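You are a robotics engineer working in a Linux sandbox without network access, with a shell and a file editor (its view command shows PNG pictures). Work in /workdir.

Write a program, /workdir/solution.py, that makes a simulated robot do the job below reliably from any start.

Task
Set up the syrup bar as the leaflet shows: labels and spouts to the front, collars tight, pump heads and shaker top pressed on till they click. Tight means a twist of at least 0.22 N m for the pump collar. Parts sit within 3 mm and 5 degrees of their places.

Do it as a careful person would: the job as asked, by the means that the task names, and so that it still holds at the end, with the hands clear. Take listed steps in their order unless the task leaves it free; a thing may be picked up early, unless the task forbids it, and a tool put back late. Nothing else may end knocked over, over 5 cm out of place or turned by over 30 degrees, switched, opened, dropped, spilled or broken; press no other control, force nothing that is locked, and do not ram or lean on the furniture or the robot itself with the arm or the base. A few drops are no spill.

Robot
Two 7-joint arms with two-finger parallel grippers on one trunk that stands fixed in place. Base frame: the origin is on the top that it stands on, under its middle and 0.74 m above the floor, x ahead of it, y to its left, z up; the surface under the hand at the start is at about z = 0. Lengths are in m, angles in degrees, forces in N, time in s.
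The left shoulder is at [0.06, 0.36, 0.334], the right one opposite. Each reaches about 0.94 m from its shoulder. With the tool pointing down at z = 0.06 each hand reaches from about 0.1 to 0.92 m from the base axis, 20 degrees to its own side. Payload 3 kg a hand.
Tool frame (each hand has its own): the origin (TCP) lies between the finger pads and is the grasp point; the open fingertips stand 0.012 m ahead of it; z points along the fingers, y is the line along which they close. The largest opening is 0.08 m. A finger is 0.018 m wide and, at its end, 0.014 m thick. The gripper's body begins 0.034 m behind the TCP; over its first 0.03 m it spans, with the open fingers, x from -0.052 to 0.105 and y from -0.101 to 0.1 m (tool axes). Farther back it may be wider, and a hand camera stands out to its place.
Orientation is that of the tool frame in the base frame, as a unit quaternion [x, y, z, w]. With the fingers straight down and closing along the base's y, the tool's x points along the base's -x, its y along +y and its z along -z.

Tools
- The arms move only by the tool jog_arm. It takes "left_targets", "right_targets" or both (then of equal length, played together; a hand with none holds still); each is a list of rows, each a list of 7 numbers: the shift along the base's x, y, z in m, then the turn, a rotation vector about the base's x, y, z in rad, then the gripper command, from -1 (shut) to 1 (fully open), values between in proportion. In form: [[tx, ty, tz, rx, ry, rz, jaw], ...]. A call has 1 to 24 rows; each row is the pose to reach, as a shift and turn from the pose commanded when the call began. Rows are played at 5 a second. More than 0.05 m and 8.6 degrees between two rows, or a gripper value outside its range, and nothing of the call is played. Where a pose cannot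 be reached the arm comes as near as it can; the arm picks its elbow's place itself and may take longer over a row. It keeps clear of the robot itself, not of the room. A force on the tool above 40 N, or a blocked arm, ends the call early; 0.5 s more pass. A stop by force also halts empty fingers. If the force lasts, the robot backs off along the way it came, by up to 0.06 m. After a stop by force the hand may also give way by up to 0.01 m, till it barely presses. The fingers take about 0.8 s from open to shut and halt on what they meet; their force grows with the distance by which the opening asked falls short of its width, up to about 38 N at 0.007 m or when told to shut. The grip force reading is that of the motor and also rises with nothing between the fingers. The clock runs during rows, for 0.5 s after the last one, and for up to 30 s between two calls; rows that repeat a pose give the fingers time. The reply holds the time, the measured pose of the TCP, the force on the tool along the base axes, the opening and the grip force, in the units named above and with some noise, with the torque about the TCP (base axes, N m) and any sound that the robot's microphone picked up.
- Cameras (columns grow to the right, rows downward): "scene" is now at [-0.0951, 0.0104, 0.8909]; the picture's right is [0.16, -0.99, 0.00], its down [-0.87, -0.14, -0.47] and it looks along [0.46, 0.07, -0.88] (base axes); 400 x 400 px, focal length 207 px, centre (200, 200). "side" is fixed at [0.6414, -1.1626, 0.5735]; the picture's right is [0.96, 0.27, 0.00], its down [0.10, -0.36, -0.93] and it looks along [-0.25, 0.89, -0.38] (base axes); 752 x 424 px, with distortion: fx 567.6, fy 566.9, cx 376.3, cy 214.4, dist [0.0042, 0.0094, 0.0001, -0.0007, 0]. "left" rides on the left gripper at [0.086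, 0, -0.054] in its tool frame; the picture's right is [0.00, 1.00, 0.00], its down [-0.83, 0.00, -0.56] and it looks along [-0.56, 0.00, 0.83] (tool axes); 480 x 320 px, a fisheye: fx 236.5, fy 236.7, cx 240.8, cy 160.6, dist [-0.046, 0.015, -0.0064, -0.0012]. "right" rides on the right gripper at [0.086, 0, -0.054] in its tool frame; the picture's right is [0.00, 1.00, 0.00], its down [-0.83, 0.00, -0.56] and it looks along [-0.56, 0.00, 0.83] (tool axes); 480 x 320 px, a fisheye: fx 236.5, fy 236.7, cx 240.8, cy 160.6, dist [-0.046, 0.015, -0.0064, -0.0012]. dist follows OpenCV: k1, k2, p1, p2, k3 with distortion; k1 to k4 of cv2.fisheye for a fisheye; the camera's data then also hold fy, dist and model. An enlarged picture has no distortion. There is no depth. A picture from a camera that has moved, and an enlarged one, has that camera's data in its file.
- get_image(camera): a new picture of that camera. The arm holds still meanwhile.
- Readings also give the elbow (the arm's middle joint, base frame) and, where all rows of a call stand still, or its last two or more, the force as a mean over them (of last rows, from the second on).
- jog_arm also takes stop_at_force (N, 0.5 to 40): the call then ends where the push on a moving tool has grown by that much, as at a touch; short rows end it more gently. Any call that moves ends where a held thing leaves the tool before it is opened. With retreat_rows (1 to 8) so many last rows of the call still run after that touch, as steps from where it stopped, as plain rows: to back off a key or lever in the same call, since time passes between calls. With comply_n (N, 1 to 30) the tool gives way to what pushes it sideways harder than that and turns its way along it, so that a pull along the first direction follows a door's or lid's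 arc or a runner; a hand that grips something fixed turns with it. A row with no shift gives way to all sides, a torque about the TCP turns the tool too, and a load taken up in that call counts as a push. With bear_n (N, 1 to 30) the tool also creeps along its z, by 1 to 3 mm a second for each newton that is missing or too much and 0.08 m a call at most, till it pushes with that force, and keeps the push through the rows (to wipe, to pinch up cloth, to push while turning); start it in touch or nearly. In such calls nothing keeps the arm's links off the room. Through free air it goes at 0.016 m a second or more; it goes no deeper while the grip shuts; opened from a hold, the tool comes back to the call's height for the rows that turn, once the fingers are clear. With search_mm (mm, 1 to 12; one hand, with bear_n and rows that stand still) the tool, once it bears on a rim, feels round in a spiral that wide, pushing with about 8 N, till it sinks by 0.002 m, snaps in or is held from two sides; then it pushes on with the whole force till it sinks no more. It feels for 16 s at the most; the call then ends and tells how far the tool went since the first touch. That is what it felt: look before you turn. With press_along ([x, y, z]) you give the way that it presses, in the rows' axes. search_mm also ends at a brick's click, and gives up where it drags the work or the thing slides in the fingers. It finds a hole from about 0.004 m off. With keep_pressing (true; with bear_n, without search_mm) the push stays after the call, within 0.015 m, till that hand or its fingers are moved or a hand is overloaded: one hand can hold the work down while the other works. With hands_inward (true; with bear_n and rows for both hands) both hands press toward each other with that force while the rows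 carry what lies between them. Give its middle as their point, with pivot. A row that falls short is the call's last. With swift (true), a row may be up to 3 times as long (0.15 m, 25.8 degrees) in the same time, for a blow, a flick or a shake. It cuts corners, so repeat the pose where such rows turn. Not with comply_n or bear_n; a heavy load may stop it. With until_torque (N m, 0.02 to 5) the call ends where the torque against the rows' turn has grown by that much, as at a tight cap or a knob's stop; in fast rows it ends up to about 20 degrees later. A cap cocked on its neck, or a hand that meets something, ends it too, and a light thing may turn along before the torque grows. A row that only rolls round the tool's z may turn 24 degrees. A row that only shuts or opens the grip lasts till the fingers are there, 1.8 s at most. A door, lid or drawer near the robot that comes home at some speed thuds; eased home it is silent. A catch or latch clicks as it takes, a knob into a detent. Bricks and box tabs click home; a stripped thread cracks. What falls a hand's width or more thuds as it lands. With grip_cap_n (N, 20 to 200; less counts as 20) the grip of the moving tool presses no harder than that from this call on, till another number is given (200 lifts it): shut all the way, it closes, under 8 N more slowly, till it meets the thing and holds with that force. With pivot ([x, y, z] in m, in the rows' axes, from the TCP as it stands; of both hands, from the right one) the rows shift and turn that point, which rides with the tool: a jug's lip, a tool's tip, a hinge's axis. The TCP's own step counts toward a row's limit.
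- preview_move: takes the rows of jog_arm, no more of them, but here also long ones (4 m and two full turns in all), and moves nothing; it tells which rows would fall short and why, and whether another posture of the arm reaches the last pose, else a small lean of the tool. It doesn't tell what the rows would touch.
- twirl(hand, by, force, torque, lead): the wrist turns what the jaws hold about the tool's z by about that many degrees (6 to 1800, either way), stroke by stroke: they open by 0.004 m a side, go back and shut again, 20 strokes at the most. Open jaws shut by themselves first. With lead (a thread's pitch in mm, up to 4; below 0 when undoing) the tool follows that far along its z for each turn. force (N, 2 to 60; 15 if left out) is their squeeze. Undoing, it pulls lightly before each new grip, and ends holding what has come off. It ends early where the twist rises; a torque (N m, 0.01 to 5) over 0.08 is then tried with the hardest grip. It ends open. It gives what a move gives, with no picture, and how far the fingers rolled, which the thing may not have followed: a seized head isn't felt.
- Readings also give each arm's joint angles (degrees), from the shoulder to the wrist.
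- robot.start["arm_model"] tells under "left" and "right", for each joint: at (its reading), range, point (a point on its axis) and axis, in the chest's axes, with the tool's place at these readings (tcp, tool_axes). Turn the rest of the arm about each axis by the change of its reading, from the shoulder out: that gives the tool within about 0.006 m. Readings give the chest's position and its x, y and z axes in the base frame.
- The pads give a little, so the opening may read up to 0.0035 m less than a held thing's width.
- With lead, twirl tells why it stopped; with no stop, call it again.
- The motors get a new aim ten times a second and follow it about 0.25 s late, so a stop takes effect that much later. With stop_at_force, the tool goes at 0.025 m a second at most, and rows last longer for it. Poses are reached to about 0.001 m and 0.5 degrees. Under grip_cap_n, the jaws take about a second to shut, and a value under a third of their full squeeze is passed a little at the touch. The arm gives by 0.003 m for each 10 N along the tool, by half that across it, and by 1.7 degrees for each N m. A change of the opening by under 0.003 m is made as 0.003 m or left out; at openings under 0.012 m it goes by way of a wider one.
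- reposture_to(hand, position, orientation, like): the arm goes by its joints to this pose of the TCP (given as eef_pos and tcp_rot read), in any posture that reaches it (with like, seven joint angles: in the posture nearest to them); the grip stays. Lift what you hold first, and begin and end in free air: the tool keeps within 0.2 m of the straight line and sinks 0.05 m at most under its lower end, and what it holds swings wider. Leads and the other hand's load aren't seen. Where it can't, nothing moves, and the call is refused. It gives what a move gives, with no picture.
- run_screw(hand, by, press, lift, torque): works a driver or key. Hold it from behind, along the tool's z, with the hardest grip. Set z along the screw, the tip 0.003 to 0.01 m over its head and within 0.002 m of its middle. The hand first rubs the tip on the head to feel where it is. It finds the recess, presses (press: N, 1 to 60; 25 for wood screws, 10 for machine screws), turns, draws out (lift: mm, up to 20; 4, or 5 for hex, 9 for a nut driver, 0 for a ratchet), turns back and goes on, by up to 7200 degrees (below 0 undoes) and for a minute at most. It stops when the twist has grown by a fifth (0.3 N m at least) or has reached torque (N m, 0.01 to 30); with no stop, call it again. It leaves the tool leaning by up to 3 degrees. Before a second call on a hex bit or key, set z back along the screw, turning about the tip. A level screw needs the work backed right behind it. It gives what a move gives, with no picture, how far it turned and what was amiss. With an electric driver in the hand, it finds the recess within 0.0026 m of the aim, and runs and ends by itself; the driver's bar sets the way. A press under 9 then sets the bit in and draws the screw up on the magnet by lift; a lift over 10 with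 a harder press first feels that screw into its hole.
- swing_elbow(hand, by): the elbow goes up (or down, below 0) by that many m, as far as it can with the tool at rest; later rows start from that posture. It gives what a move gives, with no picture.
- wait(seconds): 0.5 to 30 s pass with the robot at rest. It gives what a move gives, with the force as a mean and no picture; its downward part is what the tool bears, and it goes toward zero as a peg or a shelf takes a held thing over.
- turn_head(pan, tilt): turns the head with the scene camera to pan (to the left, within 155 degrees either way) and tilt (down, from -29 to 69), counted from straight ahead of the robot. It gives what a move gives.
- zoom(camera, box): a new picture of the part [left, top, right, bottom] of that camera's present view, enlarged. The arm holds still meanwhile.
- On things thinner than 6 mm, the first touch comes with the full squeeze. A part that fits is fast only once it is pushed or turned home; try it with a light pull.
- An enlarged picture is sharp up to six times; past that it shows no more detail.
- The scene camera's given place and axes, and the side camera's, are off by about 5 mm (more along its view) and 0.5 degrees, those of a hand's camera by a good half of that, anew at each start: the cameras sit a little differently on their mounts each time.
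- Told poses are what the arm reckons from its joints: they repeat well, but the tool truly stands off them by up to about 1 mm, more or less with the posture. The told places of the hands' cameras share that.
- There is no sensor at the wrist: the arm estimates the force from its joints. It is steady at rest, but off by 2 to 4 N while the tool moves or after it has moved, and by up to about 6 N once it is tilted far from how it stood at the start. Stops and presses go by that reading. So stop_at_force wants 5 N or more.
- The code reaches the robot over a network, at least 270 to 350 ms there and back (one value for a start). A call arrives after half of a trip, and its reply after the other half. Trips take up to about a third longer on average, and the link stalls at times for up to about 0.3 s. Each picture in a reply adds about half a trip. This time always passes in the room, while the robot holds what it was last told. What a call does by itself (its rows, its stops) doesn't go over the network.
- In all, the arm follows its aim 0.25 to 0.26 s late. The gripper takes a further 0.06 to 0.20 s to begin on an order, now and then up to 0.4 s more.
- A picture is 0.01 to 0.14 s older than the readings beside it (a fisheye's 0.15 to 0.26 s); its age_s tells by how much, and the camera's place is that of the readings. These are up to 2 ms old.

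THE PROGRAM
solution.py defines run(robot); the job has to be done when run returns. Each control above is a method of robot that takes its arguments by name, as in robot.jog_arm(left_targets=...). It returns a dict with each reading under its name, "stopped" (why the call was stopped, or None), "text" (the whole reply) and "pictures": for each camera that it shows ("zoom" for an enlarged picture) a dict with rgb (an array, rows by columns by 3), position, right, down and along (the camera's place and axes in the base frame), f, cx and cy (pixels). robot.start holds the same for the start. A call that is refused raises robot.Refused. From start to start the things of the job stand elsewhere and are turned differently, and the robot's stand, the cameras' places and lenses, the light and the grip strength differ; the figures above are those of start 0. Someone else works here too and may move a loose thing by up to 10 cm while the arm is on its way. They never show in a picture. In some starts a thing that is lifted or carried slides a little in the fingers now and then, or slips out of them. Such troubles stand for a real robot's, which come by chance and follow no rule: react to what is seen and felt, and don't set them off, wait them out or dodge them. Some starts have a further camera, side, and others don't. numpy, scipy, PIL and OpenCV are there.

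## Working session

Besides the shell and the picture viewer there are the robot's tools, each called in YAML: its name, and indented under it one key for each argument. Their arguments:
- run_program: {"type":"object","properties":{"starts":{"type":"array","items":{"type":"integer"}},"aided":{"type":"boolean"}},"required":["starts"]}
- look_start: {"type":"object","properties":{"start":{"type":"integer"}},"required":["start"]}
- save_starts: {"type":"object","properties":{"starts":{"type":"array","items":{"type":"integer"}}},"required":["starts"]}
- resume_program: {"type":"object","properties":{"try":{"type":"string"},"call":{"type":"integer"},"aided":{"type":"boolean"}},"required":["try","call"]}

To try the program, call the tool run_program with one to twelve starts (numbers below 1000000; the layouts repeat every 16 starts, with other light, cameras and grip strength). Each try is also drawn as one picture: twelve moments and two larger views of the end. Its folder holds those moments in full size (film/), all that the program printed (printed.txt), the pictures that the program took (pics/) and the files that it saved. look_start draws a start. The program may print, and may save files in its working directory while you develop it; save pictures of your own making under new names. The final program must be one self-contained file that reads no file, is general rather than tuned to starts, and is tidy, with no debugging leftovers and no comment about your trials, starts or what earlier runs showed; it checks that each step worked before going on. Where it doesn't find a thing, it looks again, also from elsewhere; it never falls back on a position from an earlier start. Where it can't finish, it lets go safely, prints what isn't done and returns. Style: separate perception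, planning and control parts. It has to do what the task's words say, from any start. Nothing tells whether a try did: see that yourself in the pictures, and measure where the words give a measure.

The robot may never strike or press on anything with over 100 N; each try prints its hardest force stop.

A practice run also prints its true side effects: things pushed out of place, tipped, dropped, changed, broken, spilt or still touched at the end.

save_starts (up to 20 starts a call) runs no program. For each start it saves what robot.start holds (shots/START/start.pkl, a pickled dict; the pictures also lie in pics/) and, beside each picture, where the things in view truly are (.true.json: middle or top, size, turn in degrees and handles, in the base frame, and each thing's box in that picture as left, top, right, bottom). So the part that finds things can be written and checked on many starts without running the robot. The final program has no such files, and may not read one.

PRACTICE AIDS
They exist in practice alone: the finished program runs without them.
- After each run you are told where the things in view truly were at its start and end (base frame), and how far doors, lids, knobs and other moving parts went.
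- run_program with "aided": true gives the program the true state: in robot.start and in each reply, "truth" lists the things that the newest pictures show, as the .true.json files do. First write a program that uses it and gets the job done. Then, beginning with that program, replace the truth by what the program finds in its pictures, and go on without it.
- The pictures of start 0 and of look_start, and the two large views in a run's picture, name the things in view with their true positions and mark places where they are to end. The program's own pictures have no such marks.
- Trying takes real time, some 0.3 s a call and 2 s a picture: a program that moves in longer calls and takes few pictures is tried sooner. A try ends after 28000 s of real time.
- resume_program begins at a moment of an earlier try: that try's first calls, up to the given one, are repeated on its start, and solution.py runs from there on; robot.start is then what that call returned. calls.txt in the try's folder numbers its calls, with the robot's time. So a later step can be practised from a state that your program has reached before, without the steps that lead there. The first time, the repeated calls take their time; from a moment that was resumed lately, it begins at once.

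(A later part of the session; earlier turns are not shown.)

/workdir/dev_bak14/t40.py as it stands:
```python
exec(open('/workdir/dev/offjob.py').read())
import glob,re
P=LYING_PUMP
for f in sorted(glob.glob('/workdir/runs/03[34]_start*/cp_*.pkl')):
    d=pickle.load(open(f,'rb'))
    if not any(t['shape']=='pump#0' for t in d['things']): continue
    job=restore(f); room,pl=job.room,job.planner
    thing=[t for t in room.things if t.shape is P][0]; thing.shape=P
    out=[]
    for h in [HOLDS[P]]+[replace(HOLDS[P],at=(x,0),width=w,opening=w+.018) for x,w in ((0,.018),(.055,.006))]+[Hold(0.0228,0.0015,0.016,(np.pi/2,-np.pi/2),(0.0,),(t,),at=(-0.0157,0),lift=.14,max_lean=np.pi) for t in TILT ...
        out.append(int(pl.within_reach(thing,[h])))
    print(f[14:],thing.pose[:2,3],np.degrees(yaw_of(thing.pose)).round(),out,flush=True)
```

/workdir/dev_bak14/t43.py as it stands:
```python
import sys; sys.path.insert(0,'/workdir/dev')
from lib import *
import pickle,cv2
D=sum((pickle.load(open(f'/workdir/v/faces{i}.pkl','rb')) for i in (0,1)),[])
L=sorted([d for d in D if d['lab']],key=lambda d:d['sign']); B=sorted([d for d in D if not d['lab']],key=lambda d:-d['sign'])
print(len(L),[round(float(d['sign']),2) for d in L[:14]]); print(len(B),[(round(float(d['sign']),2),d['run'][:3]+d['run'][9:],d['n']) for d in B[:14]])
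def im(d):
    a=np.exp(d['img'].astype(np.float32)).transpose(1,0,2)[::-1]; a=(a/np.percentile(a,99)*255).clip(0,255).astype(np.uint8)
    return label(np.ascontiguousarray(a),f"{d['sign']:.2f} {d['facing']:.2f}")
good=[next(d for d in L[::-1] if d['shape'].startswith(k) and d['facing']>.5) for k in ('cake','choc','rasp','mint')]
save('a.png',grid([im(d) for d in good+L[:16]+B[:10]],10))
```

```bash
cd /workdir; cat dev/p2b_find.py; cat dev/p5_scout.py
```

```text
# ======================================================================================================
# Perception, part 2: finding the things on the table
# ======================================================================================================

WHOLE_AREA = np.array([[-0.02, 0.78], [-0.85, 0.85]])


@dataclass
class Paint:
    """The tint that a thing shows at the points `core` (its brightness, redness and blueness against the table's),
    and the share of its edges that can be made out from afar."""
    core: np.ndarray
    tint: tuple
    spread: tuple
    clarity: float = 0.62

    def likeness(self, colours, table):
        tints = np.float32(colours - table) @ np.float32([[1 / 3, 1, 0], [1 / 3, -1, -1], [1 / 3, 0, 1]])
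        return np.exp(-0.5 * (tints - np.float32(self.tint)) ** 2 @ np.float32(self.spread) ** -2)


def lattice(xs, ys, zs):
    return np.stack(np.meshgrid(xs, ys, zs), -1).reshape(-1, 3)


def rings(z, *radii):
    return np.vstack([circle(radius, z, 12)[:, :3] for radius in radii])


FLASK_CORE = lattice((-0.02, 0.02), (-0.02, 0.02), (0.04, 0.06, 0.08, 0.09, 0.1))
PAINTS = {
    STAND: Paint(lattice(np.linspace(-0.18, 0.18, 12), (-0.05, 0, 0.05), [0.03]), (-0.8, 0, 0.1), (0.35, 0.17, 0.14), 0.5),
    RACK: Paint(lattice((-0.1, -0.052, 0, 0.052, 0.1), (-0.015, 0, 0.015), [RACK_Z]), (-0.1, 0.12, -0.17), (0.3, 0.08, 0.08), 0.72),
    TROUGH: Paint(lattice(np.linspace(-0.13, 0.13, 9), (-0.01, 0, 0.01), [0.02]), (0.1, -0.07, 0.13), (0.45, 0.12, 0.09), 0.56),
    FLASKS[0]: Paint(FLASK_CORE, (0.05, 0, -0.2), (0.3, 0.07, 0.08)),
    FLASKS[1]: Paint(FLASK_CORE, (-0.86, 0.14, 0.02), (0.35, 0.16, 0.1)),
    FLASKS[2]: Paint(FLASK_CORE, (-0.72, 0.6, 0.15), (0.35, 0.22, 0.12)),
    FLASKS[3]: Paint(FLASK_CORE, (-0.5, -0.45, -0.32), (0.35, 0.2, 0.17)),
    SHAKER: Paint(rings(0.03, 0.007, 0.014, 0.02), (-0.07, 0.23, 0.14), (0.3, 0.12, 0.08), 0.39),
    HEAD: Paint(rings(0.02, 0.007), (-0.75, -0.1, 0.17), (0.35, 0.12, 0.1), 0.7),
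    COLLAR: Paint(rings(0.017, 0.012), (-0.05, 0.1, -0.54), (0.7, 0.15, 0.2), 0.6),
    TOP: Paint(rings(0.0177, 0.01, 0.018), (0.1, -0.08, 0.14), (0.6, 0.15, 0.12), 0.48),
}


def fallen_paint(shape):
    """A fallen part shows its tint about its axis, and fewer of its edges."""
    paint = PAINTS[shape.kind]
    if shape.kind is COLLAR:
        paint = replace(paint, tint=(-0.75, 0.25, -0.65), spread=(0.45, 0.15, 0.2), clarity=0.7)
    heights = paint.core[:, 2] if shape.kind in FLASKS else apply(inverse(shape.rest), shape.lid * UP)[2]
    core = apply(shape.rest, paint.core * [0.5, 0.5, 0] + np.outer(heights, UP)) if shape.righted is shape.kind else paint.core
    return replace(paint, core=core, clarity=0.85 * paint.clarity)


PAINTS.update({shape: fallen_paint(shape) for kind in PAINTS for shape in FALLEN.get(kind, [])})
PAINTS[LYING_PUMP] = Paint(
    apply(LYING_PUMP.rest, np.vstack([lattice([0], [0], np.arange(0.03, 0.15, 0.015)), lattice([0], span(0, 0.005), (0.085, 0.11))])),
    (0.28, -0.06, 0.11), (0.3, 0.08, 0.04), 0.9)


def plan_view(picture, z, step, area):
    """The colours of an enlarged picture on a level grid at height z, the grid's x and y, and where the picture shows it."""
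    x, y = (np.arange(low, high, step) for low, high in area)
    probes = lattice(x[::4] + 1.5 * step, y[::4] + 1.5 * step, [z])
    shown = picture.shows(picture.project(probes)) & ~hidden(probes, picture.eye, picture.blockers)
    shown = shown.reshape(len(y[::4]), -1).repeat(4, 0).repeat(4, 1)[:len(y), :len(x)]
    lens = np.vstack([np.column_stack([np.diag(picture.focal), picture.centre]), UP]) @ inverse(picture.pose)[:3]
    warp = lens @ [[step, 0, x[0]], [0, step, y[0]], [0, 0, z], [0, 0, 1]]
    image = picture.tones(0.4 * step / picture.grain(probes.mean(0))).image
    colours = cv2.warpPerspective(image, warp, (len(x), len(y)), None, cv2.INTER_LINEAR | cv2.WARP_INVERSE_MAP, cv2.BORDER_REPLICATE)
    return colours, (x, y), shown


def table_colour(picture, area):
    colours, _, shown = plan_view(picture, 0, 0.004, area)
    return np.median(colours[shown] if shown.any() else colours.reshape(-1, 3), axis=0)


def table_edges(picture, table):
    """The table's area, from where its colour ends at the sides and from the dark gap at its far edge."""
    colours, (x, y), shown = plan_view(picture, 0, 0.004, np.array([[0.3, 0.92], [-1.0, 1.0]]))
    plain = Paint(None, (-0.1, 0, 0), (0.45, 0.12, 0.15)).likeness(colours, table) > 0.25
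    share = (plain & shown)[:, x < 0.75].sum(1) / shown[:, x < 0.75].sum(1).clip(1)
    left = y[(y > 0.42) & ((ndimage.maximum_filter1d(share, 15, origin=-7) < 0.2) | (y == y[-1]))][0]
    brightness = np.median(colours[(y > left - 1.0) & (y < left)].mean(-1), axis=0)
    far = x[x > 0.7][np.gradient(brightness)[x > 0.7].argmin()]
    return np.array([[WHOLE_AREA[0, 0], far], [WHOLE_AREA[1, 0], left]])


def lid_template(shape, yaw, step, half):
    """Layers that correlate with edge directions along the lid's outline and with the right colour inside it."""
    rows, spin = np.vstack(shape.edges(UP)), np.exp(1j * yaw)
    rows = rows[np.abs(rows[:, 2] - shape.lid) < 0.0025]
    edge, along, core = ((v[:, 0] + 1j * v[:, 1]) * spin for v in (rows, rows[:, 3:], PAINTS[shape].core))
    template = np.zeros((2 * half + 1, 2 * half + 1, 3), np.float32)
    for layer, places, weights in ((0, edge, -(along ** 2).real), (1, edge, -(along ** 2).imag), (2, core, 0.5)):
        cells = tuple(np.round(v / step).astype(int) + half for v in (places.imag, places.real))
        np.add.at(template[..., layer], cells, weights / len(places))
    return template


def lid_matches(shape, picture, area, table):
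    """Upright poses within the area at which the picture looks most like the shape's lid, the best first."""
    step = max(np.clip(shape.radius / 30, 0.0008, 0.003), picture.grain(np.r_[area.mean(1), 0]))
    half = int(shape.radius / step) + 1
    colours, (x, y), shown = plan_view(picture, shape.lid, step, area + [-half * step, half * step])
    if shown.sum() < 100:
        return
    image = cv2.GaussianBlur(colours, (0, 0), 0.6)
    noise = np.median(np.linalg.norm(np.diff(image, axis=1), axis=-1)[shown[:, 1:]]) + 0.004
    likeness = PAINTS[shape].likeness(cv2.GaussianBlur(colours, (0, 0), 0.0015 / step), table) * shown
    layers = cv2.GaussianBlur(np.dstack([Tones(image, noise, 1).edges * shown[..., None], likeness]), (0, 0), 0.6)
    likely = cv2.dilate(cv2.GaussianBlur(likeness, (0, 0), 0.005 / step), np.ones((int(max(0.025, shape.radius) / step),) * 2)) > 0.35
    patches = ndimage.find_objects(ndimage.label(likely[half:-half, half:-half])[0])
    best, best_yaw = np.zeros((2, len(y) - 2 * half, len(x) - 2 * half), np.float32)
    for yaw in np.linspace(0, shape.symmetry, int(shape.symmetry * half / 2.5) + 1, endpoint=False):
        template = lid_template(shape, yaw, step, half)
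        for patch in patches:
            score = cv2.matchTemplate(layers[tuple(slice(s.start, s.stop + 2 * half) for s in patch)], template, cv2.TM_CCORR)
            best_yaw[patch][score > best[patch]], best[patch] = yaw, np.maximum(best[patch], score)
    while best.max() > 0.2:
        row, column = map(int, np.unravel_index(best.argmax(), best.shape))
        yield upright(x[half + column], y[half + row], 0, float(best_yaw[row, column]))
        cv2.circle(best, (column, row), int(min(1.5 * shape.radius, 0.035) / step), 0, -1)


def spot(shape, picture, area, count, taken=(), freedom=RESTING):
    """Sightings (score, pose) of the shape standing within the area and clear of the solids `taken`, the surest first."""
    table, paint, found = table_colour(picture, area), PAINTS[shape], []
    for T in lid_matches(shape, picture, area, table):
        if len(taken) and distances(taken, apply(T, paint.core * [1, 1, 0] + 0.01 * UP)).min() < 0:
            continue
        yaws = (0, np.pi) if shape is STAND else (0,)
        slack = (0.009 + shape.radius / 6, np.pi) if isinstance(shape, Fallen) else (0.009, 0)
        fit = max((locate(shape, T @ upright(0, 0, 0, yaw), picture, *slack, freedom) for yaw in yaws), key=lambda fit: fit.support)
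        colours = sample(picture.tones(1).image, picture.project(apply(fit.pose, paint.core)))
        hue = paint.likeness(np.median(colours, axis=0), table) ** 0.3
        share = len(fit.sure) / len(Outline(shape, fit.pose, picture, whole=True).points)
        found.append((fit.support / paint.clarity * hue * min(1, share / 0.7), fit.pose))
        if sum(score > 0.9 for score, _ in found) >= count or len(found) == count + 8:
            break
    return sorted(found, key=lambda sighting: -sighting[0])


def spot_leaflet(picture, area):
    guesses = [upright(0.56, area[1, 1] - 0.65, 0, yaw) for yaw in np.arange(-115, -64, 2.5) * DEG]
    starts = search(LEAFLET, guesses, grid_of(0.006, (0.16, 0, 0), (0, 0.35, 0)), picture, 0.006, 2)
    return max((locate(LEAFLET, start, picture, 0.035, 2 * DEG) for start in starts), key=lambda fit: fit.support)


def label_signs(T, picture):
    """For each face of a flask that the picture shows well (by quarter turns from its front): how much it looks like
    the label, whose dark band ends in a sharp, level edge above a line of lettering. Blank faces show reflections."""
    x, z = np.arange(-0.015, 0.015, 0.0004), np.arange(0.052, 0.086, 0.0004)
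    signs = {}
    for quarter in range(4):
        face = T @ upright(0, 0, 0, quarter * np.pi / 2)
        points = apply(face, lattice(x, [-0.025], z)).reshape(len(x), len(z), 3)
        uv, probes = picture.project(points), points[::12, ::12].reshape(-1, 3)
        facing = unit(picture.eye - points.mean((0, 1))) @ -face[:3, 1]
        if facing > 0.27 and picture.shows(uv).all() and hidden(probes, picture.eye, picture.blockers).mean() < 0.2:
            brightness = sample(picture.tones(0.7).image, uv).mean(-1)
            steps = np.percentile(brightness[:, :-8] - brightness[:, 8:], 15, axis=0)[np.abs(z[4:-4] - 0.0755) < 0.004]
            lines = np.median(cv2.morphologyEx(brightness, cv2.MORPH_BLACKHAT, np.ones((1, 31))), axis=0)[np.abs(z - 0.069) < 0.003]
            signs[quarter] = np.cbrt(max(steps.max(), 0.0) ** 2 * lines.max())
    return signs


# ======================================================================================================
# Control, part 2: getting about, and looking for things
# ======================================================================================================

INVENTORY = {STAND: 1, RACK: 1, **{flask: 1 for flask in FLASKS}, SHAKER: 1, TROUGH: 1, COLLAR: 4, HEAD: 4, TOP: 1, PUMP: 4}
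SURE, LIKELY, DOUBTFUL, PRINTED = 0.75, 0.55, 0.42, 0.17
GLIMPSE, FULL_VIEW = 180, 250
LEAST_SUPPORT = {SHAKER: 0.28, FALLEN[SHAKER][0]: 0.3, LYING_PUMP: 0.55}


class NoWay(Trouble):
    """The arm can't be brought to where it is wanted."""


class Missing(Trouble):
    def __init__(self, thing):
        super().__init__(f"the {thing.shape.name} is not where it was")
        self.thing = thing


class Mover:
    """Takes the hands about the room, with what they carry."""

    def __init__(self, body, planner):
        self.body, self.planner = body, planner
        self.loads = {hand: None for hand in HANDS}

    def space(self, hand):
        other = self.body.posture(OTHER[hand])
        if self.loads[hand]:
            return self.planner.carrying(hand, other, self.loads[hand])
        return self.planner.space(hand, other, opening=self.body.width(hand))

    def steer(self, hand, goal, slack):
        """Takes the tool by rows along the line that a move of the joints to the goal would give it, provided that the
        joints end within `slack` of that goal."""
        arm, start = self.body.arms[hand], self.body.posture(hand)
        steps = np.linspace(0, 1, int(np.abs(goal - start).max() / (20 * DEG)) + 2)[:, None]
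        poses = arm.tool(start + steps * (goal - start))
        return (np.abs(arm.follow(start[None], poses)[0][-1, 0] - goal).max() < slack and self.space(hand).allows(start, poses)
                and all(self.body.move(hand, T) for T in poses[1:]))

    def travel(self, hand, goal):
        """Returns whether the tool got to where the posture has it. A move that the robot refuses is made by rows or in part."""
        for _ in range(6):
            way = [] if self.body.is_at(hand, goal) else self.space(hand).way(self.body.posture(hand), goal)
            if way is None:
                return False
            refused = next((q for q in way if not self.body.reposture(hand, q)), None)
            if refused is None:
                return True
            start = self.body.posture(hand)
            if self.steer(hand, refused, np.inf if refused is way[-1] else 35 * DEG):
                if refused is way[-1]:
                    return True
            elif not any(self.body.reposture(hand, start + share * (refused - start)) for share in (0.5, 0.25, 0.12)):
                return False
        return False

    def park(self, hand):
        if not any(self.travel(hand, posture) for posture in self.planner.parks(hand)):
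            raise Trouble(f"there is no way to park the {hand} arm")

    def park_both(self):
        for hand in sorted(HANDS, key=lambda hand: self.body.tool(hand)[2, 3]):
            self.park(hand)

    def go(self, reaches):
        """Goes to the start of the first of these reaches that there is a way to, and returns it."""
        for reach in reaches[:8]:
            hand = reach.hand
            self.planner.failed.append(reach)
            if self.travel(OTHER[hand], reach.park) and self.travel(hand, reach.posture):
                if self.body.is_at(hand, reach.posture) or reach.space.allows(self.body.posture(hand), reach.path):
                    return self.planner.failed.pop()
        raise NoWay("there is no way to get there")


class Scout:
    """Finds the things, and keeps their poses in the room up to date."""

    def __init__(self, body, room, planner, mover):
        self.body, self.room, self.planner, self.mover = body, room, planner, mover
        self.cameras = Cameras(body, room)
        self.doubts, self.faint, self.vacant, self.stand_seen_by = [], [], [], {}
        self.ground = lattice(np.arange(0.04, 0.72, 0.03), np.arange(-0.8, 0.82, 0.03), [0.01])
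        self.unseen = np.ones(len(self.ground), bool)
        extent = body.arms["left"].balls(np.array([body.posture("left"), PARKS["left"][0]]), ARM_BALLS)[..., 1] + ARM_BALLS[:, 4]
        room.area[1, 1] = extent.max() + 0.03

    def explore(self):
        """Learns the room and the cameras' mounts, and finds all parts. Returns the stand."""
        body, room = self.body, self.room
        room.unknown_height = 0.27
        self.mover.park_both()
        stand = self.find_stand()
        room.unknown_height = 0.17
        for hand in HANDS:
            self.calibrate_hand(hand, stand)
        self.mover.park_both()
        picture = self.cameras.overview()
        picture.blockers = body.shadow("scene")
< truncated lines 274-303 >
...0, 340]) for way in (1, -1)]
        path = self.mover.go(self.planner.reaches(hand, paths)).path
        pictures, fits = [], []
        for turns in ([], path[1:]):
            for T in turns:
                self.body.glide(hand, T)
            pictures.append(self.cameras.closeup(hand, apply(self.body.tool(hand), [[-0.06, 0, 0.18]]), 0.125, [stand]))
            guesses = [stand.pose] if fits or hand != HANDS[0] else [stand.pose, stand.pose @ upright(0, 0, 0, np.pi)]
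            fits.append(max((locate(STAND, T, pictures[-1], 0.024, 1.5 * DEG, UNCALIBRATED) for T in guesses), key=lambda fit: fit.support))
            stand.pose = upright(*fits[-1].pose[:2, 3], 0, yaw_of(fits[-1].pose))
        stand.pose, self.cameras.mounts[hand] = calibrate(STAND, pictures, [fit.pose for fit in fits])
        self.stand_seen_by[hand] = stand.pose

    def lacking(self, shape):
        return INVENTORY[shape.kind] - len(self.room.all(shape.kind))

    def misses(self, shape, T):
        """How often a close look has failed to show such a thing at this place."""
        return sum(shape.kind is other.kind and apart(T, place) < 0.01 for other, place in self.vacant)

    def missing(self, thing):
        self.vacant.append((thing.shape, thing.pose))
        return Missing(thing)

    def is_ruled_out(self, shape, T, picture):
        """A sighting from afar, or of a fallen part, does not count where a close look has shown that no such thing is there."""
        return self.misses(shape, T) > (0 if picture.camera == "scene" else 1 if isinstance(shape, Fallen) else np.inf)

    def sightings(self, kind, picture, area):
        """The best (score, shape, pose) for the lacking things of a kind, which may lie any way up if one of them fell."""
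        fell, count = any(thing.fell and thing.shape.kind is kind for thing in self.room.lost), self.lacking(kind)
        shapes = [shape for shape in [kind] + FALLEN.get(kind, []) * fell if shape in PAINTS]
        found = [(score, shape, T) for shape in shapes for score, T in spot(shape, picture, area, count, self.room.bulk())[:count + 1]]
        return sorted(found, key=lambda sighting: -sighting[0])

    def take_stock(self, picture, area):
        """Adds the things that are still lacking and that the picture shows in and about the area."""
        around = np.clip(area + [-0.06, 0.06], *self.room.area.T[..., None])
        for kind in filter(self.lacking, INVENTORY):
            for score, shape, T in self.sightings(kind, picture, around):
                if not self.room.has_room_for(shape, T) or self.is_ruled_out(shape, T, picture):
                    continue
                if score > (SURE if shape is kind or picture.camera == "scene" else LIKELY) and self.lacking(kind):
                    self.room.add(shape, upright(*T[:2, 3], 0, yaw_of(T))).signs = label_signs(T, picture) if shape in FLASKS else {}
                    picture.blockers += moved(shape.opaque, T)
                    continue
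                if score > DOUBTFUL and (picture.camera == "scene" or apart(T, upright(*area.mean(1))) > 0.07):
                    self.doubts.append((score, shape, T))
                if score > LIKELY and picture.camera != "scene":
                    self.faint.append((score, shape, T))
        inside = ((self.ground[:, :2] > area[:, 0]) & (self.ground[:, :2] < area[:, 1])).all(1)
        in_view = picture.shows(picture.project(self.ground), 20) & ~hidden(self.ground, picture.eye, picture.blockers, -0.012)
        self.unseen &= ~(inside & in_view)

    def trust_faint(self):
        """Where a whole search has shown a thing nowhere for sure, takes its best sighting from close by."""
        for _, shape, T in sorted(self.faint, key=lambda sighting: -sighting[0]):
            if self.lacking(shape) and self.room.has_room_for(shape, T) and not self.misses(shape, T):
                self.room.add(shape, upright(*T[:2, 3], 0, yaw_of(T)))
        self.faint = []

    def lookout(self):
        """The next point worth a close look: a doubtful sighting, else the middle of the largest patch not yet seen."""
        self.doubts = sorted((doubt for doubt in self.doubts if self.lacking(doubt[1])), key=lambda doubt: doubt[0])
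        if self.doubts:
            return self.doubts.pop()[2][:3, 3] + 0.02 * UP
        left = self.room.area[1, 1]
        bases = [cylinder(0.085, (0, 0.3), *arm.base[:2, 3]) for arm in self.body.arms.values()] + HEAD_POST[:1]
        bare = (np.abs(self.ground[:, 1] - left + 0.65) < 0.6) & (distances(self.room.bulk() + bases, self.ground).min(1) > 0.015)
        points = self.ground[self.unseen & bare]
        if not len(points):
            return None
        worth = np.exp(-(np.linalg.norm(points[:, :2] - (0.25, left - 0.65), axis=1) / 0.45) ** 2)
        return points[((np.linalg.norm(points[:, None] - points, axis=-1) < 0.09) @ worth).argmax()]

    def search(self, shapes, looks=18):
        """Looks about with the hand cameras till none of these shapes is lacking, or nothing is left to look at."""
        for _ in range(looks):
            point = self.lookout() if any(map(self.lacking, shapes)) else None
            if point is None:
                return
            self.unseen &= np.linalg.norm(self.ground - point, axis=1) > 0.035
            with suppress(NoWay):
                self.look_round(self.mover.go(self.planner.views(point, SPINS, 0.3)).hand, point)

    def find(self, shape):
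        """Looks for a lacking thing: first round the place where it was lost, then all over the table."""
        room, self.faint = self.room, []
        solids = shape.bulk + [solid for thing in room.lost for solid in moved(thing.shape.bulk, thing.pose)]
        room.unknown_height = max(solid.frame[2, 3] + solid.half[2] for solid in solids) + 0.01
        for thing in room.lost:
            self.doubts.append((1.0, thing.shape, thing.pose))
            self.unseen |= np.linalg.norm(self.ground[:, :2] - thing.pose[:2, 3], axis=1) < 0.13
        try:
            self.search([shape], 2)
            for _ in range(2):
                if self.lacking(shape):
                    self.mover.park_both()
                    self.take_stock(self.cameras.overview(), room.area)
                    self.search([shape], 10)
                    self.trust_faint()
                    self.unseen |= bool(self.lacking(shape))
        finally:
            room.unknown_height = 0.0
        if self.lacking(shape):
            for thing in room.lost:
                thing.fell = len(room.pile(thing.bottom)) == 1
            raise Trouble(f"a {shape.name} is not to be found")

    def look_round(self, hand, point, reach=0.12):
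        area = np.column_stack([point[:2] - reach, np.minimum(point[:2] + reach, self.room.area[:, 1])])
        self.take_stock(self.cameras.closeup(hand, point[None], reach + 0.02), area)

    def looks_of(self, thing):
        """The shape that a thing shows: a pump's collar counts as a part of it."""
        return COLLARED_PUMP if thing.shape is PUMP and len(self.room.pile(thing)) > 1 else thing.shape

    def expected_pose(self, thing, hand):
        """Where a hand's camera should see the thing. The arms may disagree by as much as a wall of the stand is thick."""
        own = self.stand_seen_by.get(hand, thing.pose) if thing.shape is STAND else thing.pose
        return own if apart(own, thing.pose) < 0.005 else thing.pose

    def measure(self, thing, picture, radius, swing):
        """Updates the thing's pose from the picture. One that was found again where it seemed missing may show less clearly.
        A glimpse of the stand corrects its pose by a little at most, and only a full view is remembered."""
        shape, expected = self.looks_of(thing), self.expected_pose(thing, picture.camera)
        fit = relocate(shape, expected, picture, radius, swing)
        least = LEAST_SUPPORT.get(shape, 0.4) * (1 if thing.fell else max(0.6, 0.8 ** self.misses(shape, thing.pose)))
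        if fit.support < least or len(fit.sure) < 40:
            raise self.missing(thing)
        measured = upright(*fit.pose[:2, 3], thing.pose[2, 3], yaw_of(fit.pose))
        if shape is STAND and fit.sure.sum() > FULL_VIEW:
            self.stand_seen_by[picture.camera] = measured
        elif shape is STAND and fit.sure.sum() < GLIMPSE and apart(measured, expected) > 0.0015:
            measured = expected
        self.room.move(thing, measured)
        if shape in FLASKS:
            for quarter, sign in label_signs(measured, picture).items():
                thing.signs[quarter] = max(sign, thing.signs.get(quarter, 0))

    def inspect(self, hand, thing, radius=0.012, swing=6 * DEG):
        """Measures a thing in a close-up of its own."""
        poses = turned_poses([thing.pose]) if thing.shape is HEAD else [thing.pose]
        points = np.vstack([apply(T, thing.shape.points) for T in poses])
        self.measure(thing, self.cameras.closeup(hand, points, radius + 0.004, [thing]), radius, swing)

    def check_ends(self, trough):
        """Looks with the head's camera whether the trough has been moved along its length: a hand at its wall sees neither end."""
        fit = locate(TROUGH, trough.pose, self.cameras.overview([trough]), 0.004)
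        ends = fit.sure[np.abs(fit.across @ trough.pose[:3, 0]) > 0.7]
        if len(ends) > 15 and ends.mean() < 0.36 and not self.misses(TROUGH, trough.pose):
            raise self.missing(trough)

    def inspect_load(self, hand, site=None):
        """Measures how the hand holds its part, and in the same picture where the base of its site stands."""
        tool, load = self.body.tool(hand), self.mover.loads[hand]
        thing = load.thing
        points, shown = apply(tool @ load.held, thing.shape.points), [thing]
        if site:
            base = site.base.thing
            there = apply(base.pose, base.shape.points)
            points = np.vstack([points, there[np.linalg.norm(there - site.pose[:3, 3], axis=1) < (0.06 if base.shape is PUMP else 0.16)]])
            shown += self.room.pile(base) if base.shape is PUMP else [base]
        picture = self.cameras.closeup(hand, points, 0.008, shown)
        fit = locate_in_hand(thing.shape, tool @ load.held, tool, picture, load.jolted)
        if fit.support < 0.25:
            raise Trouble(f"the {thing.shape.name} is not seen in the hand")
        thing.pose, load.held = fit.pose, inverse(tool) @ fit.pose
        if site:
            picture.blockers += moved(thing.shape.bulk + thing.shape.opaque, thing.pose)
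            self.measure(base, picture, 0.005, 1 * DEG if base.shape is STAND else 4 * DEG)

    def look_past_load(self, hand, base):
        """Shifts the hand, where that is needed for its camera to see the base past the part that it holds."""
        tool, load = self.body.aims[hand], self.mover.loads[hand]
        side, space, lens = tool[:3, 1], self.mover.space(hand), self.cameras.lenses[hand]
        riding = self.body.hand_shadow(hand) + moved(load.thing.shape.opaque, tool @ load.held)
        shifts = [0 * side, 0.018 * side, -0.018 * side] + [distance * np.cross(side, UP) for distance in (0.02, 0.04, 0.06)]
        counts = np.zeros(len(shifts))
        for k, shift in enumerate(shifts):
            if k == 0 or space.allows(self.body.posture(hand), [shifted(tool, shift / 2), shifted(tool, shift)]):
                lens.pose = shifted(tool, shift) @ CAMERA_ON_TOOL
                lens.blockers = moved(riding, pose(shift)) + self.room.blockers([load.thing] + self.room.pile(base))
                counts[k] = len(Outline(self.looks_of(base), base.pose, lens).points)
        choice = np.argmax(counts >= 0.75 * counts.max())
        if choice:
            self.body.glide(hand, shifted(tool, shifts[choice]))

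    def look_at(self, thing, hands=HANDS):
        """Measures a thing from a view of its own: the trough from its side, where both its ends show."""
        headings = yaw_of(thing.pose) + np.radians([90, -90, 70, 110, -70, -110]) if thing.shape is TROUGH else SPINS
        point = apply(thing.pose, thing.shape.lid * UP)
        self.inspect(self.mover.go(self.planner.views(point, headings, 0.24, hands, [thing])).hand, thing, 0.022)

    def identify(self, thing):
        """Finds out how a part lies that fell. A view along it tells its ends apart."""
        kind = thing.shape.kind
        for _ in range(2):
            axis, point = yaw_of(thing.pose), apply(thing.pose, thing.shape.lid * UP)
            views = partial(self.planner.views, point, distance=0.22, without=[thing])
            hand = self.mover.go(views(axis + np.radians([0, 180, 25, 205, -25, 155])) or views(SPINS)).hand
            picture = self.cameras.closeup(hand, apply(thing.pose, thing.shape.points), 0.03, [thing])
            fits = [(0.03 * (shape is thing.shape and not yaw), shape,
                     locate(shape, thing.pose @ upright(0, 0, 0, yaw), picture, 0.025, np.pi / 2))
                    for shape in [kind] + FALLEN[kind] for yaw in (0, np.pi) if yaw < shape.symmetry or not yaw]
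            _, thing.shape, fit = max(fits, key=lambda guess: guess[0] + guess[2].support)
            thing.pose = upright(*fit.pose[:2, 3], 0, yaw_of(fit.pose))
            self.measure(thing, picture, 0.002, 2 * DEG)
            thing.fell = thing.shape is not kind
            if not thing.fell or abs(wrap(yaw_of(thing.pose) - axis, np.pi)) < 30 * DEG:
                return

    def read_label(self, flask, by_sight=False):
        """Looks at a flask till the face with its label is known, and makes that face its front. Unless the label has to
        be known `by_sight`, three blank faces tell where it is."""
        for _ in range(7):
            unseen = [quarter for quarter in range(4) if quarter not in flask.signs]
            printed = [quarter for quarter, sign in flask.signs.items() if sign > PRINTED]
            if printed or len(unseen) == 1 and not by_sight:
                front = max(printed, key=flask.signs.get) if printed else unseen[0]
                flask.pose = flask.pose @ upright(0, 0, 0, front * np.pi / 2)
                flask.signs = {(quarter - front) % 4: sign for quarter, sign in flask.signs.items()}
                return
            if not unseen:
                flask.signs = {}
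                continue
            toward = yaw_of(flask.pose) + (np.array(unseen) + 1) * np.pi / 2
            point, views = flask.pose[:3, 3] + 0.06 * UP, []
            for wanted in (2, 1):
                headings = [h for h in yaw_of(flask.pose) + np.arange(8) * np.pi / 4 if (np.cos(h - toward) > 0.5).sum() >= wanted]
                views += [replace(view, cost=view.cost - 2 * wanted)
                          for view in self.planner.views(point, headings, 0.25, HANDS, [flask], (10 * DEG, 0.0, 25 * DEG))]
            self.inspect(self.mover.go(cheapest_first(views)).hand, flask)
        raise Trouble(f"the label of the {flask.shape.name} is not to be seen")
```

```bash
cd /workdir; cat dev/t40.py; cat dev/t43.py; cat dev/devtail.py
```

```text
import sys; sys.path.insert(0,'/workdir/dev')
from lib import *
exec(open('/workdir/solution.py').read())
d='/workdir/runs/047_start407/pics/'
fs=sorted(glob.glob(d+'*_zoom.png'))
t=[load_pic(f) for f in fs[:8]]; D=dict(t[0]); D['rgb']=np.vstack([np.hstack([p['rgb'] for p in t[4*j:4*j+4]]) for j in (0,1)])
P=Picture(D,'scene')
area=table_edges(P,table_colour(P,np.array([[0.1,0.5],[-0.45,0.4]]))); print(area)
L=spot_leaflet(P,area); print(L.pose[:2,3],np.degrees(yaw_of(L.pose)))
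for s,T in spot(STAND,P,area,1,moved(LEAFLET.bulk,L.pose),UNCALIBRATED): print(round(s,2),T[:3,3].round(4),np.degrees(yaw_of(T)).round(1))
im=bright(D['rgb'])[100:600,400:1200]
save('a.png',np.vstack([cv2.resize(im,(1920,1200))[200:1000],grid([bright(load_pic(f)['rgb']) for f in fs[8:12]],4)]))
import sys,time; sys.path.insert(0,'/workdir/dev')
from lib import *
exec(''.join(open('/workdir/dev/'+p+'.py').read() for p in ['p0_head','p1_shapes','p2a_fit','p2b_find']))
np.set_printoptions(precision=2,suppress=True)
def hand_shadow(T,w):
    solids, inner = [box(span(0, 0.02), span(0, 0.1), (-0.1, -0.034))], w / 2
    for side in (-1, 1):
        solids += [box(span(0, 0.0095), sorted((side * inner, side * (inner + 0.016))), (-0.009, 0.012)),
                   box(span(0, 0.0115), sorted((side * (inner + 0.002), side * (inner + 0.027))), (-0.04, -0.009))]
    return moved(solids,T)
runs=[d for r in ('047','046','044','042') for d in sorted(glob.glob(f'/workdir/runs/{r}_start*'))][int(sys.argv[1])::2]
for d in runs:
    s=int(d.split('start')[1]); st=[t for t in truth(s) if t['name']=='syrup stand'][0]; S=upright(*st['centre'][:2],0,st['yaw']*DEG)
    fs=sorted(glob.glob(d+'/pics/*_zoom.png'),key=lambda f:int(f.split('/')[-1].split('_')[0]))
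    t=[load_pic(f) for f in fs[:8]]; D=dict(t[0]); D['rgb']=np.vstack([np.hstack([p['rgb'] for p in t[4*j:4*j+4]]) for j in (0,1)])
    P=Picture(D,'scene'); table=table_colour(P,np.array([[0.1,0.5],[-0.45,0.4]]))
    H=[Picture(load_pic(f),'left') for f in fs[8:10]]
    for h in H: h.blockers=hand_shadow(h.told@inverse(CAMERA_ON_TOOL),.08)
    out=[];t0=time.time()
    for x,yaw in ((0,0),(-.076,0),(.076,0),(0,np.pi)):
        T=S@upright(x,0,0,yaw); f=locate(STAND,T,P,0.012,0,UNCALIBRATED)
        col=sample(P.tones(1).image,P.project(apply(f.pose,PAINTS[STAND].core)))
        dark=((col-table).mean(-1)<-0.3).mean()
        out.append((f.support*2,dark,np.mean([locate(STAND,T,h,0.024,1.5*DEG,UNCALIBRATED).support for h in H])))
    out=np.array(out); print(d[14:],'scene',out[:,0],'dark',out[:,1],'hand',out[:,2],'margins %.2f %.2f'%(out[0,0]-out[1:,0].max(),out[0,2]-out[1:,2].max()),round(time.time()-t0),flush=True)


# ---- development logger ----
import time as _time, pickle as _pickle, traceback as _tb
_LOG = open('log.txt', 'w'); _T0 = _time.time(); _PICS = []; _FITS = []
np.set_printoptions(precision=2, suppress=True, linewidth=250)
def log(*a): _LOG.write(" ".join(map(str, a)) + "\n"); _LOG.flush()
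class _Spy:
    def __init__(s, robot): s.robot = robot; s.start = robot.start; s.Refused = robot.Refused; s.n = 0; s.last = robot.start; s.truth = []; s.known = {}
    def __getattr__(s, name):
        def call(**k):
            s.n += 1
            kk = {a: (round(b, 3) if isinstance(b, float) else b) for a, b in k.items() if a not in ('left_targets', 'right_targets', 'position', 'orientation', 'like', 'hand')}
            try: r = getattr(s.robot, name)(**k)
            except s.robot.Refused as e:
                log(f'#{s.n}', name, kk, 'REFUSED', e, k.get('hand'), np.round(k.get('position', 0), 3).tolist(), np.round(k.get('like', 0), 1).tolist()); s.n -= 1; raise
            if 'truth' in r:
                s.truth = r['truth']
                for t in s.truth:
                    old = s.known.setdefault(t['name'], [])
                    if not any(np.linalg.norm(np.subtract(t['centre'], c)) < .008 for c in old):
                        if s.n > 30 and (t['foot_top_z'][0] < .012 or t['tilt'] > 15): log(f'   #{s.n} TRUTH new place', t['name'], t['centre'], t['yaw'], t['tilt'])
                        old.append(t['centre'])
            if name in ('zoom', 'get_image'):
                pic = list(r['pictures'].values())[0]
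                _PICS.append(dict(n=s.n, camera=k['camera'], kind=name, position=pic['position'], cx=pic['cx'], truth=r.get('truth'),
                                  **{a: s.last[a] for a in ('left_eef_pos', 'left_tcp_rot', 'right_eef_pos', 'right_tcp_rot', 'left_width', 'right_width')}))
                log(f'#{s.n}', name, kk); return r
            if 'left_eef_pos' in r: s.last = r
            h = s.h = 'left' if 'left_targets' in k or k.get('hand') == 'left' else 'right' if name != 'wait' else getattr(s, '__dict__').get('h', 'left')
            extra = [l for l in r['text'].split('\n') if not l.startswith(('left_', 'right_', 'chest', 'head pan', 'time_s', 'left joints', 'right joints', 'stops so far'))]
            rows = k.get(h + '_targets')
            log(f'#{s.n}', name, kk or '', h[0], (f'd={(np.array(rows[-1][:3]) * 1000).round(1)}{f" r{np.degrees(np.linalg.norm(rows[-1][3:6])):.1f}" if np.linalg.norm(rows[-1][3:6]) > .01 else ""} j={rows[-1][6]:.2f} n={len(rows)}' if rows else ''), 't', r.get('time_s'), 'p', r.get(h + '_eef_pos'), 'F', r.get(h + '_ft_force'), 'T', r.get(h + '_ft_torque'),
                'w', r.get(h + '_width'), r.get(h + '_grip_force'), f"q {r.get(h + '_joint angles')} dq {np.abs(np.array(r.get(h + '_joint angles')) - k['like']).max():.0f}" if name == 'reposture_to' else '', ' | '.join(extra))
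            return r
        return call
def key(s): return s.name if s is s.kind else f'{s.name}#{FALLEN[s.kind].index(s) if s in FALLEN[s.kind] else 0}'
def truth_of(shape, T, within=.03):
    while shape is not shape.kind: shape, T = shape.righted, T @ shape.rest
    n = 'syrup stand' if shape is STAND else shape.name.replace(' flask', ' syrup flask')
    c = {STAND: (0, 0, .022), TROUGH: (0, 0, .01), PUMP: (0, 0, .078), COLLAR: (0, 0, .0085), HEAD: (0, -.0205, .0105), SHAKER: (0, 0, .034), TOP: (0, 0, .008)}.get(shape, (0, 0, .0675))
    P = apply(T, c); L = [t for t in SPY.truth if t['name'] == n]
    t = min(L, key=lambda t: np.linalg.norm(P - t['centre'])) if L else None
    return (t, P) if t and np.linalg.norm(P - t['centre']) < within else (None, P)
def truth_error(shape, T):
    t, P = truth_of(shape, T)
    return f"ERR {((P - t['centre']) * 1000).round(1)} yaw {np.degrees(wrap(yaw_of(T) - t['yaw'] * DEG, shape.symmetry or 1e-6)):.1f} tilt {np.degrees(lean_of(T)):.1f}/{t['tilt']}" if t else ''
def _record(kind, shape, T, picture, fit, **more):
    _FITS.append(dict(kind=kind, n=SPY.n, shape=key(shape), T=T, camera=picture.camera, eye=picture.pose, blockers=[(b.frame, b.half, b.radius) for b in picture.blockers],
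                      fit=fit.pose, support=fit.support, truth=truth_of(shape, T)[0], **more))
_in_hand, _locate, _calibrate, _measure, _fill = locate_in_hand, locate, calibrate, Scout.measure, Job.fill
def locate_in_hand(shape, T, tool, picture, *a):
    fit = _in_hand(shape, T, tool, picture, *a); change = inverse(tool) @ fit.pose @ inverse(T) @ tool
    _record('hand', shape, T, picture, fit, tool=tool)
    log(f'   #{SPY.n} in hand', round(fit.support, 2), len(fit.sure), (change[:3, 3] * 1000).round(1), np.degrees(Rotation.from_matrix(change[:3, :3]).as_rotvec()).round(1), truth_error(shape, fit.pose), '| before', truth_error(shape, T))
    return fit
_relocate = relocate
def relocate(*a):
    global _LAST
    _LAST = _relocate(*a); return _LAST
def calibrate(shape, pictures, *a, **k):
    fit, mount = _calibrate(shape, pictures, *a, **k)
    log('   calibrated', pictures[0].camera, truth_error(shape, fit)); return fit, mount
def _logged_measure(self, thing, picture, *a, **k):
    T = thing.pose
    try: return _measure(self, thing, picture, *a, **k)
    finally:
        fit = _LAST; _record('rest', thing.shape, T, picture, fit, args=a, looks=self.looks_of(thing) is not thing.shape, placed=thing.placed)
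        log(f'   #{SPY.n} measure', key(thing.shape), round(fit.support, 2), len(fit.sure), 'moved', ((fit.pose[:3, 3] - T[:3, 3]) * 1000).round(1), round(np.degrees(wrap(yaw_of(fit.pose) - yaw_of(T))), 1), truth_error(thing.shape, fit.pose))
def _logged_fill(self, site, *a):
    global JOB; JOB = self
    log('==', site.name); checkpoint(self)
    if site is self.sites[0]: show_room(self.room)
    r = _fill(self, site, *a)
    log('   done', site.name, [(t['name'][:11], t['centre'], t['yaw'], t['tilt']) for t in SPY.truth if np.linalg.norm(t['centre'][:2] - site.pose[:2, 3]) < .03 and 'stand' not in t['name']]); return r
_print = print
def print(*a, **k):
    log('!!', *a)
    if str(a[0])[:4] in ('Stop', 'Not ', 'The ') or 'Error' in str(a[0]): _print(*a, **k)
_add = Room.add
def _logged_add(self, shape, T):
    log(f'   #{SPY.n} found', key(shape), (T[:3, 3] * 1000).round(), truth_error(shape, T)); return _add(self, shape, T)
Scout.measure, Job.fill, Room.add = _logged_measure, _logged_fill, _logged_add
def show_room(room):
    log('area', room.area.tolist())
    for t in room.things: log('  ', t.shape.name, t.pose[:3, 3] * 1000, round(np.degrees(yaw_of(t.pose))), {k: round(float(v), 2) for k, v in t.signs.items()} or '', truth_error(t.shape, t.pose))
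_run = run if 'run' in globals() else None
def run(robot):
    global SPY, _START
    SPY = _Spy(robot); _START = dict(robot.start)
    try:
        (globals().get('experiment') or _run)(SPY)
        if 'JOB' in globals():
            uv = JOB.scout.cameras.picture(SPY.get_image(camera='scene')['pictures']['scene'], 'scene').project(JOB.room.all(STAND)[0].pose[:3, 3] + .1 * UP)
            cv2.imwrite('end.png', JOB.scout.cameras.zoom('scene', uv - 52, uv + 52)['rgb'][..., ::-1]); _pickle.dump(SPY.truth, open('end.pkl', 'wb'))
    except Exception:
        log(_tb.format_exc()); print(_tb.format_exc()[-200:])
    finally:
        log('REAL', round(_time.time() - _T0), 'cpu', round(_time.process_time()), 'MB', __import__('resource').getrusage(0).ru_maxrss // 1024); _pickle.dump(_PICS, open('pics.pkl', 'wb')); _pickle.dump(_FITS, open('fits.pkl', 'wb'))
_SHAPES = {key(s): s for s in [STAND, TROUGH, HEAD, TOP, RACK, LEAFLET, PUMP, COLLAR, SHAKER] + FLASKS + sum(FALLEN.values(), [])}
_SHAPES['x'] = Shape('x', HEAD.creases, HEAD.opaque, HEAD.bulk)
def checkpoint(job, tag=''):
    th = job.room.things + job.room.lost; ix = lambda t: None if t is None else th.index(t)
    d = dict(things=[{**vars(t), 'shape': key(t.shape), 'carrier': ix(t.carrier)} for t in th], lost=len(job.room.lost), area=job.room.area, sites=[ix(s.thing) for s in job.sites], done=[s.done for s in job.sites], fast=[s.fast for s in job.sites], mounts=job.scout.cameras.mounts,
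             jaws=job.body.jaws, aims=job.body.aims, loads={h: l and (ix(l.thing), vars(l.hold), l.held) for h, l in job.mover.loads.items()}, unseen=job.scout.unseen, start=_START, last={k: v for k, v in job.body.readings.items() if k != 'pictures'})
    _pickle.dump(d, open(f'cp_{SPY.n}.pkl', 'wb')); log('CHECKPOINT', SPY.n, tag, 'cpu', round(_time.process_time()), 'real', round(_time.time() - _T0))
def restore(robot, path):
    global _START
    d = _pickle.load(open(path, 'rb')); robot.start = _START = d['start']; robot.n = int(path.split('_')[-1][:-4]); robot.last = d['last']
    job = Job(robot); job.body.readings = d['last']; job.body.jaws = d['jaws']; job.body.aims = d['aims']; job.room.area = d['area']; job.scout.cameras.mounts = d['mounts']; job.scout.unseen = d['unseen']
    for t in d['things']:
        job.room.things.append(Thing(_SHAPES[t['shape']], t['pose'])); vars(job.room.things[-1]).update({k: v for k, v in t.items() if k != 'shape'})
    th = job.room.things; job.sites = leaflet_steps(job.room.all(STAND)[0])
    for t in th: t.carrier = None if t.carrier is None else th[t.carrier]
    k = len(th) - d['lost']; job.room.things, job.room.lost = th[:k], th[k:]
    for s, i, k in zip(job.sites, d['sites'], d['done']): s.thing, s.done = None if i is None else th[i], k
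    for s, k in zip(job.sites, d.get('fast', d['done'])): s.fast = k
    job.mover.loads.update({h: l and Load(th[l[0]], Hold(**l[1]), l[2], th[l[0]].pose) for h, l in d['loads'].items()})
    return job
```

```bash
cd /workdir; sed -n 84,140p dev/p5_scout.py; grep -n "def locate\b" -A32 dev/p2a_fit.py; grep -n "def relocate" -A22 dev/p2a_fit.py
```

```text
    def __init__(self, body, room, planner, mover):
        self.body, self.room, self.planner, self.mover = body, room, planner, mover
        self.cameras = Cameras(body, room)
        self.doubts, self.faint, self.vacant, self.stand_seen_by = [], [], [], {}
        self.ground = lattice(np.arange(0.04, 0.72, 0.03), np.arange(-0.8, 0.82, 0.03), [0.01])
        self.unseen = np.ones(len(self.ground), bool)
        extent = body.arms["left"].balls(np.array([body.posture("left"), PARKS["left"][0]]), ARM_BALLS)[..., 1] + ARM_BALLS[:, 4]
        room.area[1, 1] = extent.max() + 0.03

    def explore(self):
        """Learns the room and the cameras' mounts, and finds all parts. Returns the stand."""
        body, room = self.body, self.room
        room.unknown_height = 0.27
        self.mover.park_both()
        stand = self.find_stand()
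        room.unknown_height = 0.17
        for hand in HANDS:
            self.calibrate_hand(hand, stand)
        self.mover.park_both()
        picture = self.cameras.overview()
        picture.blockers = body.shadow("scene")
        seen = locate(STAND, stand.pose, picture, 0.025, 1 * DEG, UNCALIBRATED)
        self.cameras.mounts["scene"] = calibrate(STAND, [picture], [seen.pose], known=stand.pose)[1]
        room.things = [stand]
        self.find_furniture(picture)
        picture.blockers += room.blockers()
        self.take_stock(picture, room.area)
        self.search(INVENTORY)
        self.trust_faint()
        room.unknown_height = 0.0
        return stand

    def find_furniture(self, picture):
        self.room.area = table_edges(picture, table_colour(picture, np.array([[0.1, 0.5], [-0.45, 0.4]])))
        self.room.things.append(Thing(LEAFLET, spot_leaflet(picture, self.room.area).pose))

    def find_stand(self):
        for pan, tilt in ((0, 62), (15, 56), (-15, 56)):
            self.body.call("turn_head", pan=pan, tilt=tilt)
            picture, self.room.things = self.cameras.overview(), []
            self.find_furniture(picture)
            for score, T in spot(STAND, picture, self.room.area, 1, self.room.bulk(), UNCALIBRATED):
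                if score > DOUBTFUL:
                    return self.room.add(STAND, upright(*T[:2, 3], 0, yaw_of(T)))
        raise Trouble("the stand is not to be seen")

    def calibrate_hand(self, hand, stand):
        """Learns a hand camera's mount from two opposite views of the stand, between which only the wrist turns."""
        above, axis = stand.pose[:3, 3] + 0.2 * UP, yaw_of(stand.pose)
        paths = [[tool_pose(above, first + way * angle) for angle in (0, np.pi / 2, np.pi)]
                 for first in axis + np.radians([0, 180, 20, 160, 200, 340]) for way in (1, -1)]
        path = self.mover.go(self.planner.reaches(hand, paths)).path
        pictures, fits = [], []
        for turns in ([], path[1:]):
            for T in turns:
                self.body.glide(hand, T)
            pictures.append(self.cameras.closeup(hand, apply(self.body.tool(hand), [[-0.06, 0, 0.18]]), 0.125, [stand]))
238:def locate(shape, T, picture, radius, swing=0.0, freedom=RESTING):
239-    """The best fit of an upright shape within `radius` of T (one number, or one each along its x and y), and turned
240-    by up to `swing` from it."""
241-    radii = np.broadcast_to(radius, 2)
242-    step = max(radii.min() / 14, 0.0007, 0.8 * picture.grain(T[:3, 3]))
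243-    swing = min(swing, shape.symmetry / 2)
244-    count = int(np.ceil(swing * shape.radius / (2 * step)))
245-    guesses = [T @ upright(0, 0, 0, yaw) for yaw in np.linspace(-swing, swing, 2 * count + 1) * (count > 0)]
246-    if freedom[2] > 0.002:
247-        guesses = [shifted(G, depth * picture.pose[:3, 2]) for G in guesses for depth in freedom[2] * np.linspace(-2, 2, 7)]
248-    starts = search(shape, guesses, grid_of(step, *(T[:3, :2] * radii).T), picture, step)
249-    return max((refine(shape, start, picture, freedom, 2 * step) for start in starts), key=lambda fit: fit.support)
250-
251-
252-def in_line_with(T, before):
253-    """The pose T, shifted along its x to where it was before. A view along the trough does not tell that shift well."""
254-    return T @ pose(((inverse(T) @ before)[0, 3], 0, 0))
255-
256-
257-def locate_trough(T, picture, radius, swing):
258-    """The long edges outweigh the ends, so these get a search of their own where the view is from the side."""
259-    fit = locate(TROUGH, T, picture, radius, swing)
260-    if abs(picture.pose[:3, 0] @ T[:3, 0]) > 0.7:
261-        return locate(TROUGH, fit.pose, picture, (1.5 * radius, 0.003))
262-    return replace(fit, pose=in_line_with(fit.pose, T))
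263-
264-
265-def shows_turn(shape, T, picture):
266-    """Whether the picture can tell how the shape is turned about its axis: a turn of a degree has to move its edges."""
267-    outline = Outline(shape, T, picture)
268-    shifts = picture.project(apply(T @ upright(0, 0, 0, DEG), outline.local[:, :3])) - outline.uv
269-    return np.linalg.norm((shifts * outline.across).sum(1)) * picture.grain(T[:3, 3]) > 0.001
270-
281:def relocate(shape, T, picture, radius, swing):
282-    """The fit of a thing that was last seen at T. A pose known to a few millimetres gives way only to a clearly better one."""
283-    if shape in (TROUGH, HEAD):
284-        return (locate_trough if shape is TROUGH else locate_head)(T, picture, radius, swing)
285-    fit, kept = locate(shape, T, picture, radius, swing), refine(shape, T, picture)
286-    return fit if radius > 0.005 or max(fit.lead_over(kept), fit.support - kept.support) > 0.16 else kept
287-
288-
289-def locate_in_hand(shape, T, tool, picture, jolted):
290-    """The fit of a shape that was held at T. Where that fits clearly better, it is taken to have slid down between
291-    the pads and rolled there or, if it was `jolted`, to have swung. A head rolls easily in any case."""
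292-    rolls = {HEAD: 18, **{flask: 9 for flask in FLASKS}}.get(shape, 0) if shows_turn(shape, T, picture) else 0
293-    rolled = [T @ upright(0, 0, 0, yaw * DEG) for yaw in range(-rolls, rolls + 1, 2)]
294-    sideways, slide, tries = (0.0035, 0.013, 3) if shape is PUMP else (0.0014, 0.007, 1)
295-    nudges = grid_of(0.0007, 0.0014 * tool[:3, 0], sideways * tool[:3, 1])
296-    starts = [T] + search(shape, rolled if jolted or shape is HEAD else [T], nudges, picture, 0.0007, tries)
297-    fits = [refine(shape, start, picture, HELD_FIRM, 0.0012, tool) for start in starts]
298-    firm = max(fits, key=lambda fit: fit.support - 30 * apart(fit.pose, T))
299-    swing = 14 if shape is TROUGH else 9
300-    count = int(swing * (np.linalg.norm(T[:3, 3] - tool[:3, 3]) / 0.135 + shape.radius / 0.18)) + 1
301-    pitches = np.linspace(-swing, swing, 2 * count + 1) * DEG if jolted else [0.0]
302-    guesses = [tool @ pose(rotation=turn("y", pitch)) @ inverse(tool) @ G
303-               for pitch in pitches for G in [firm.pose] + rolled[::2] * (rolls > 0)]
```

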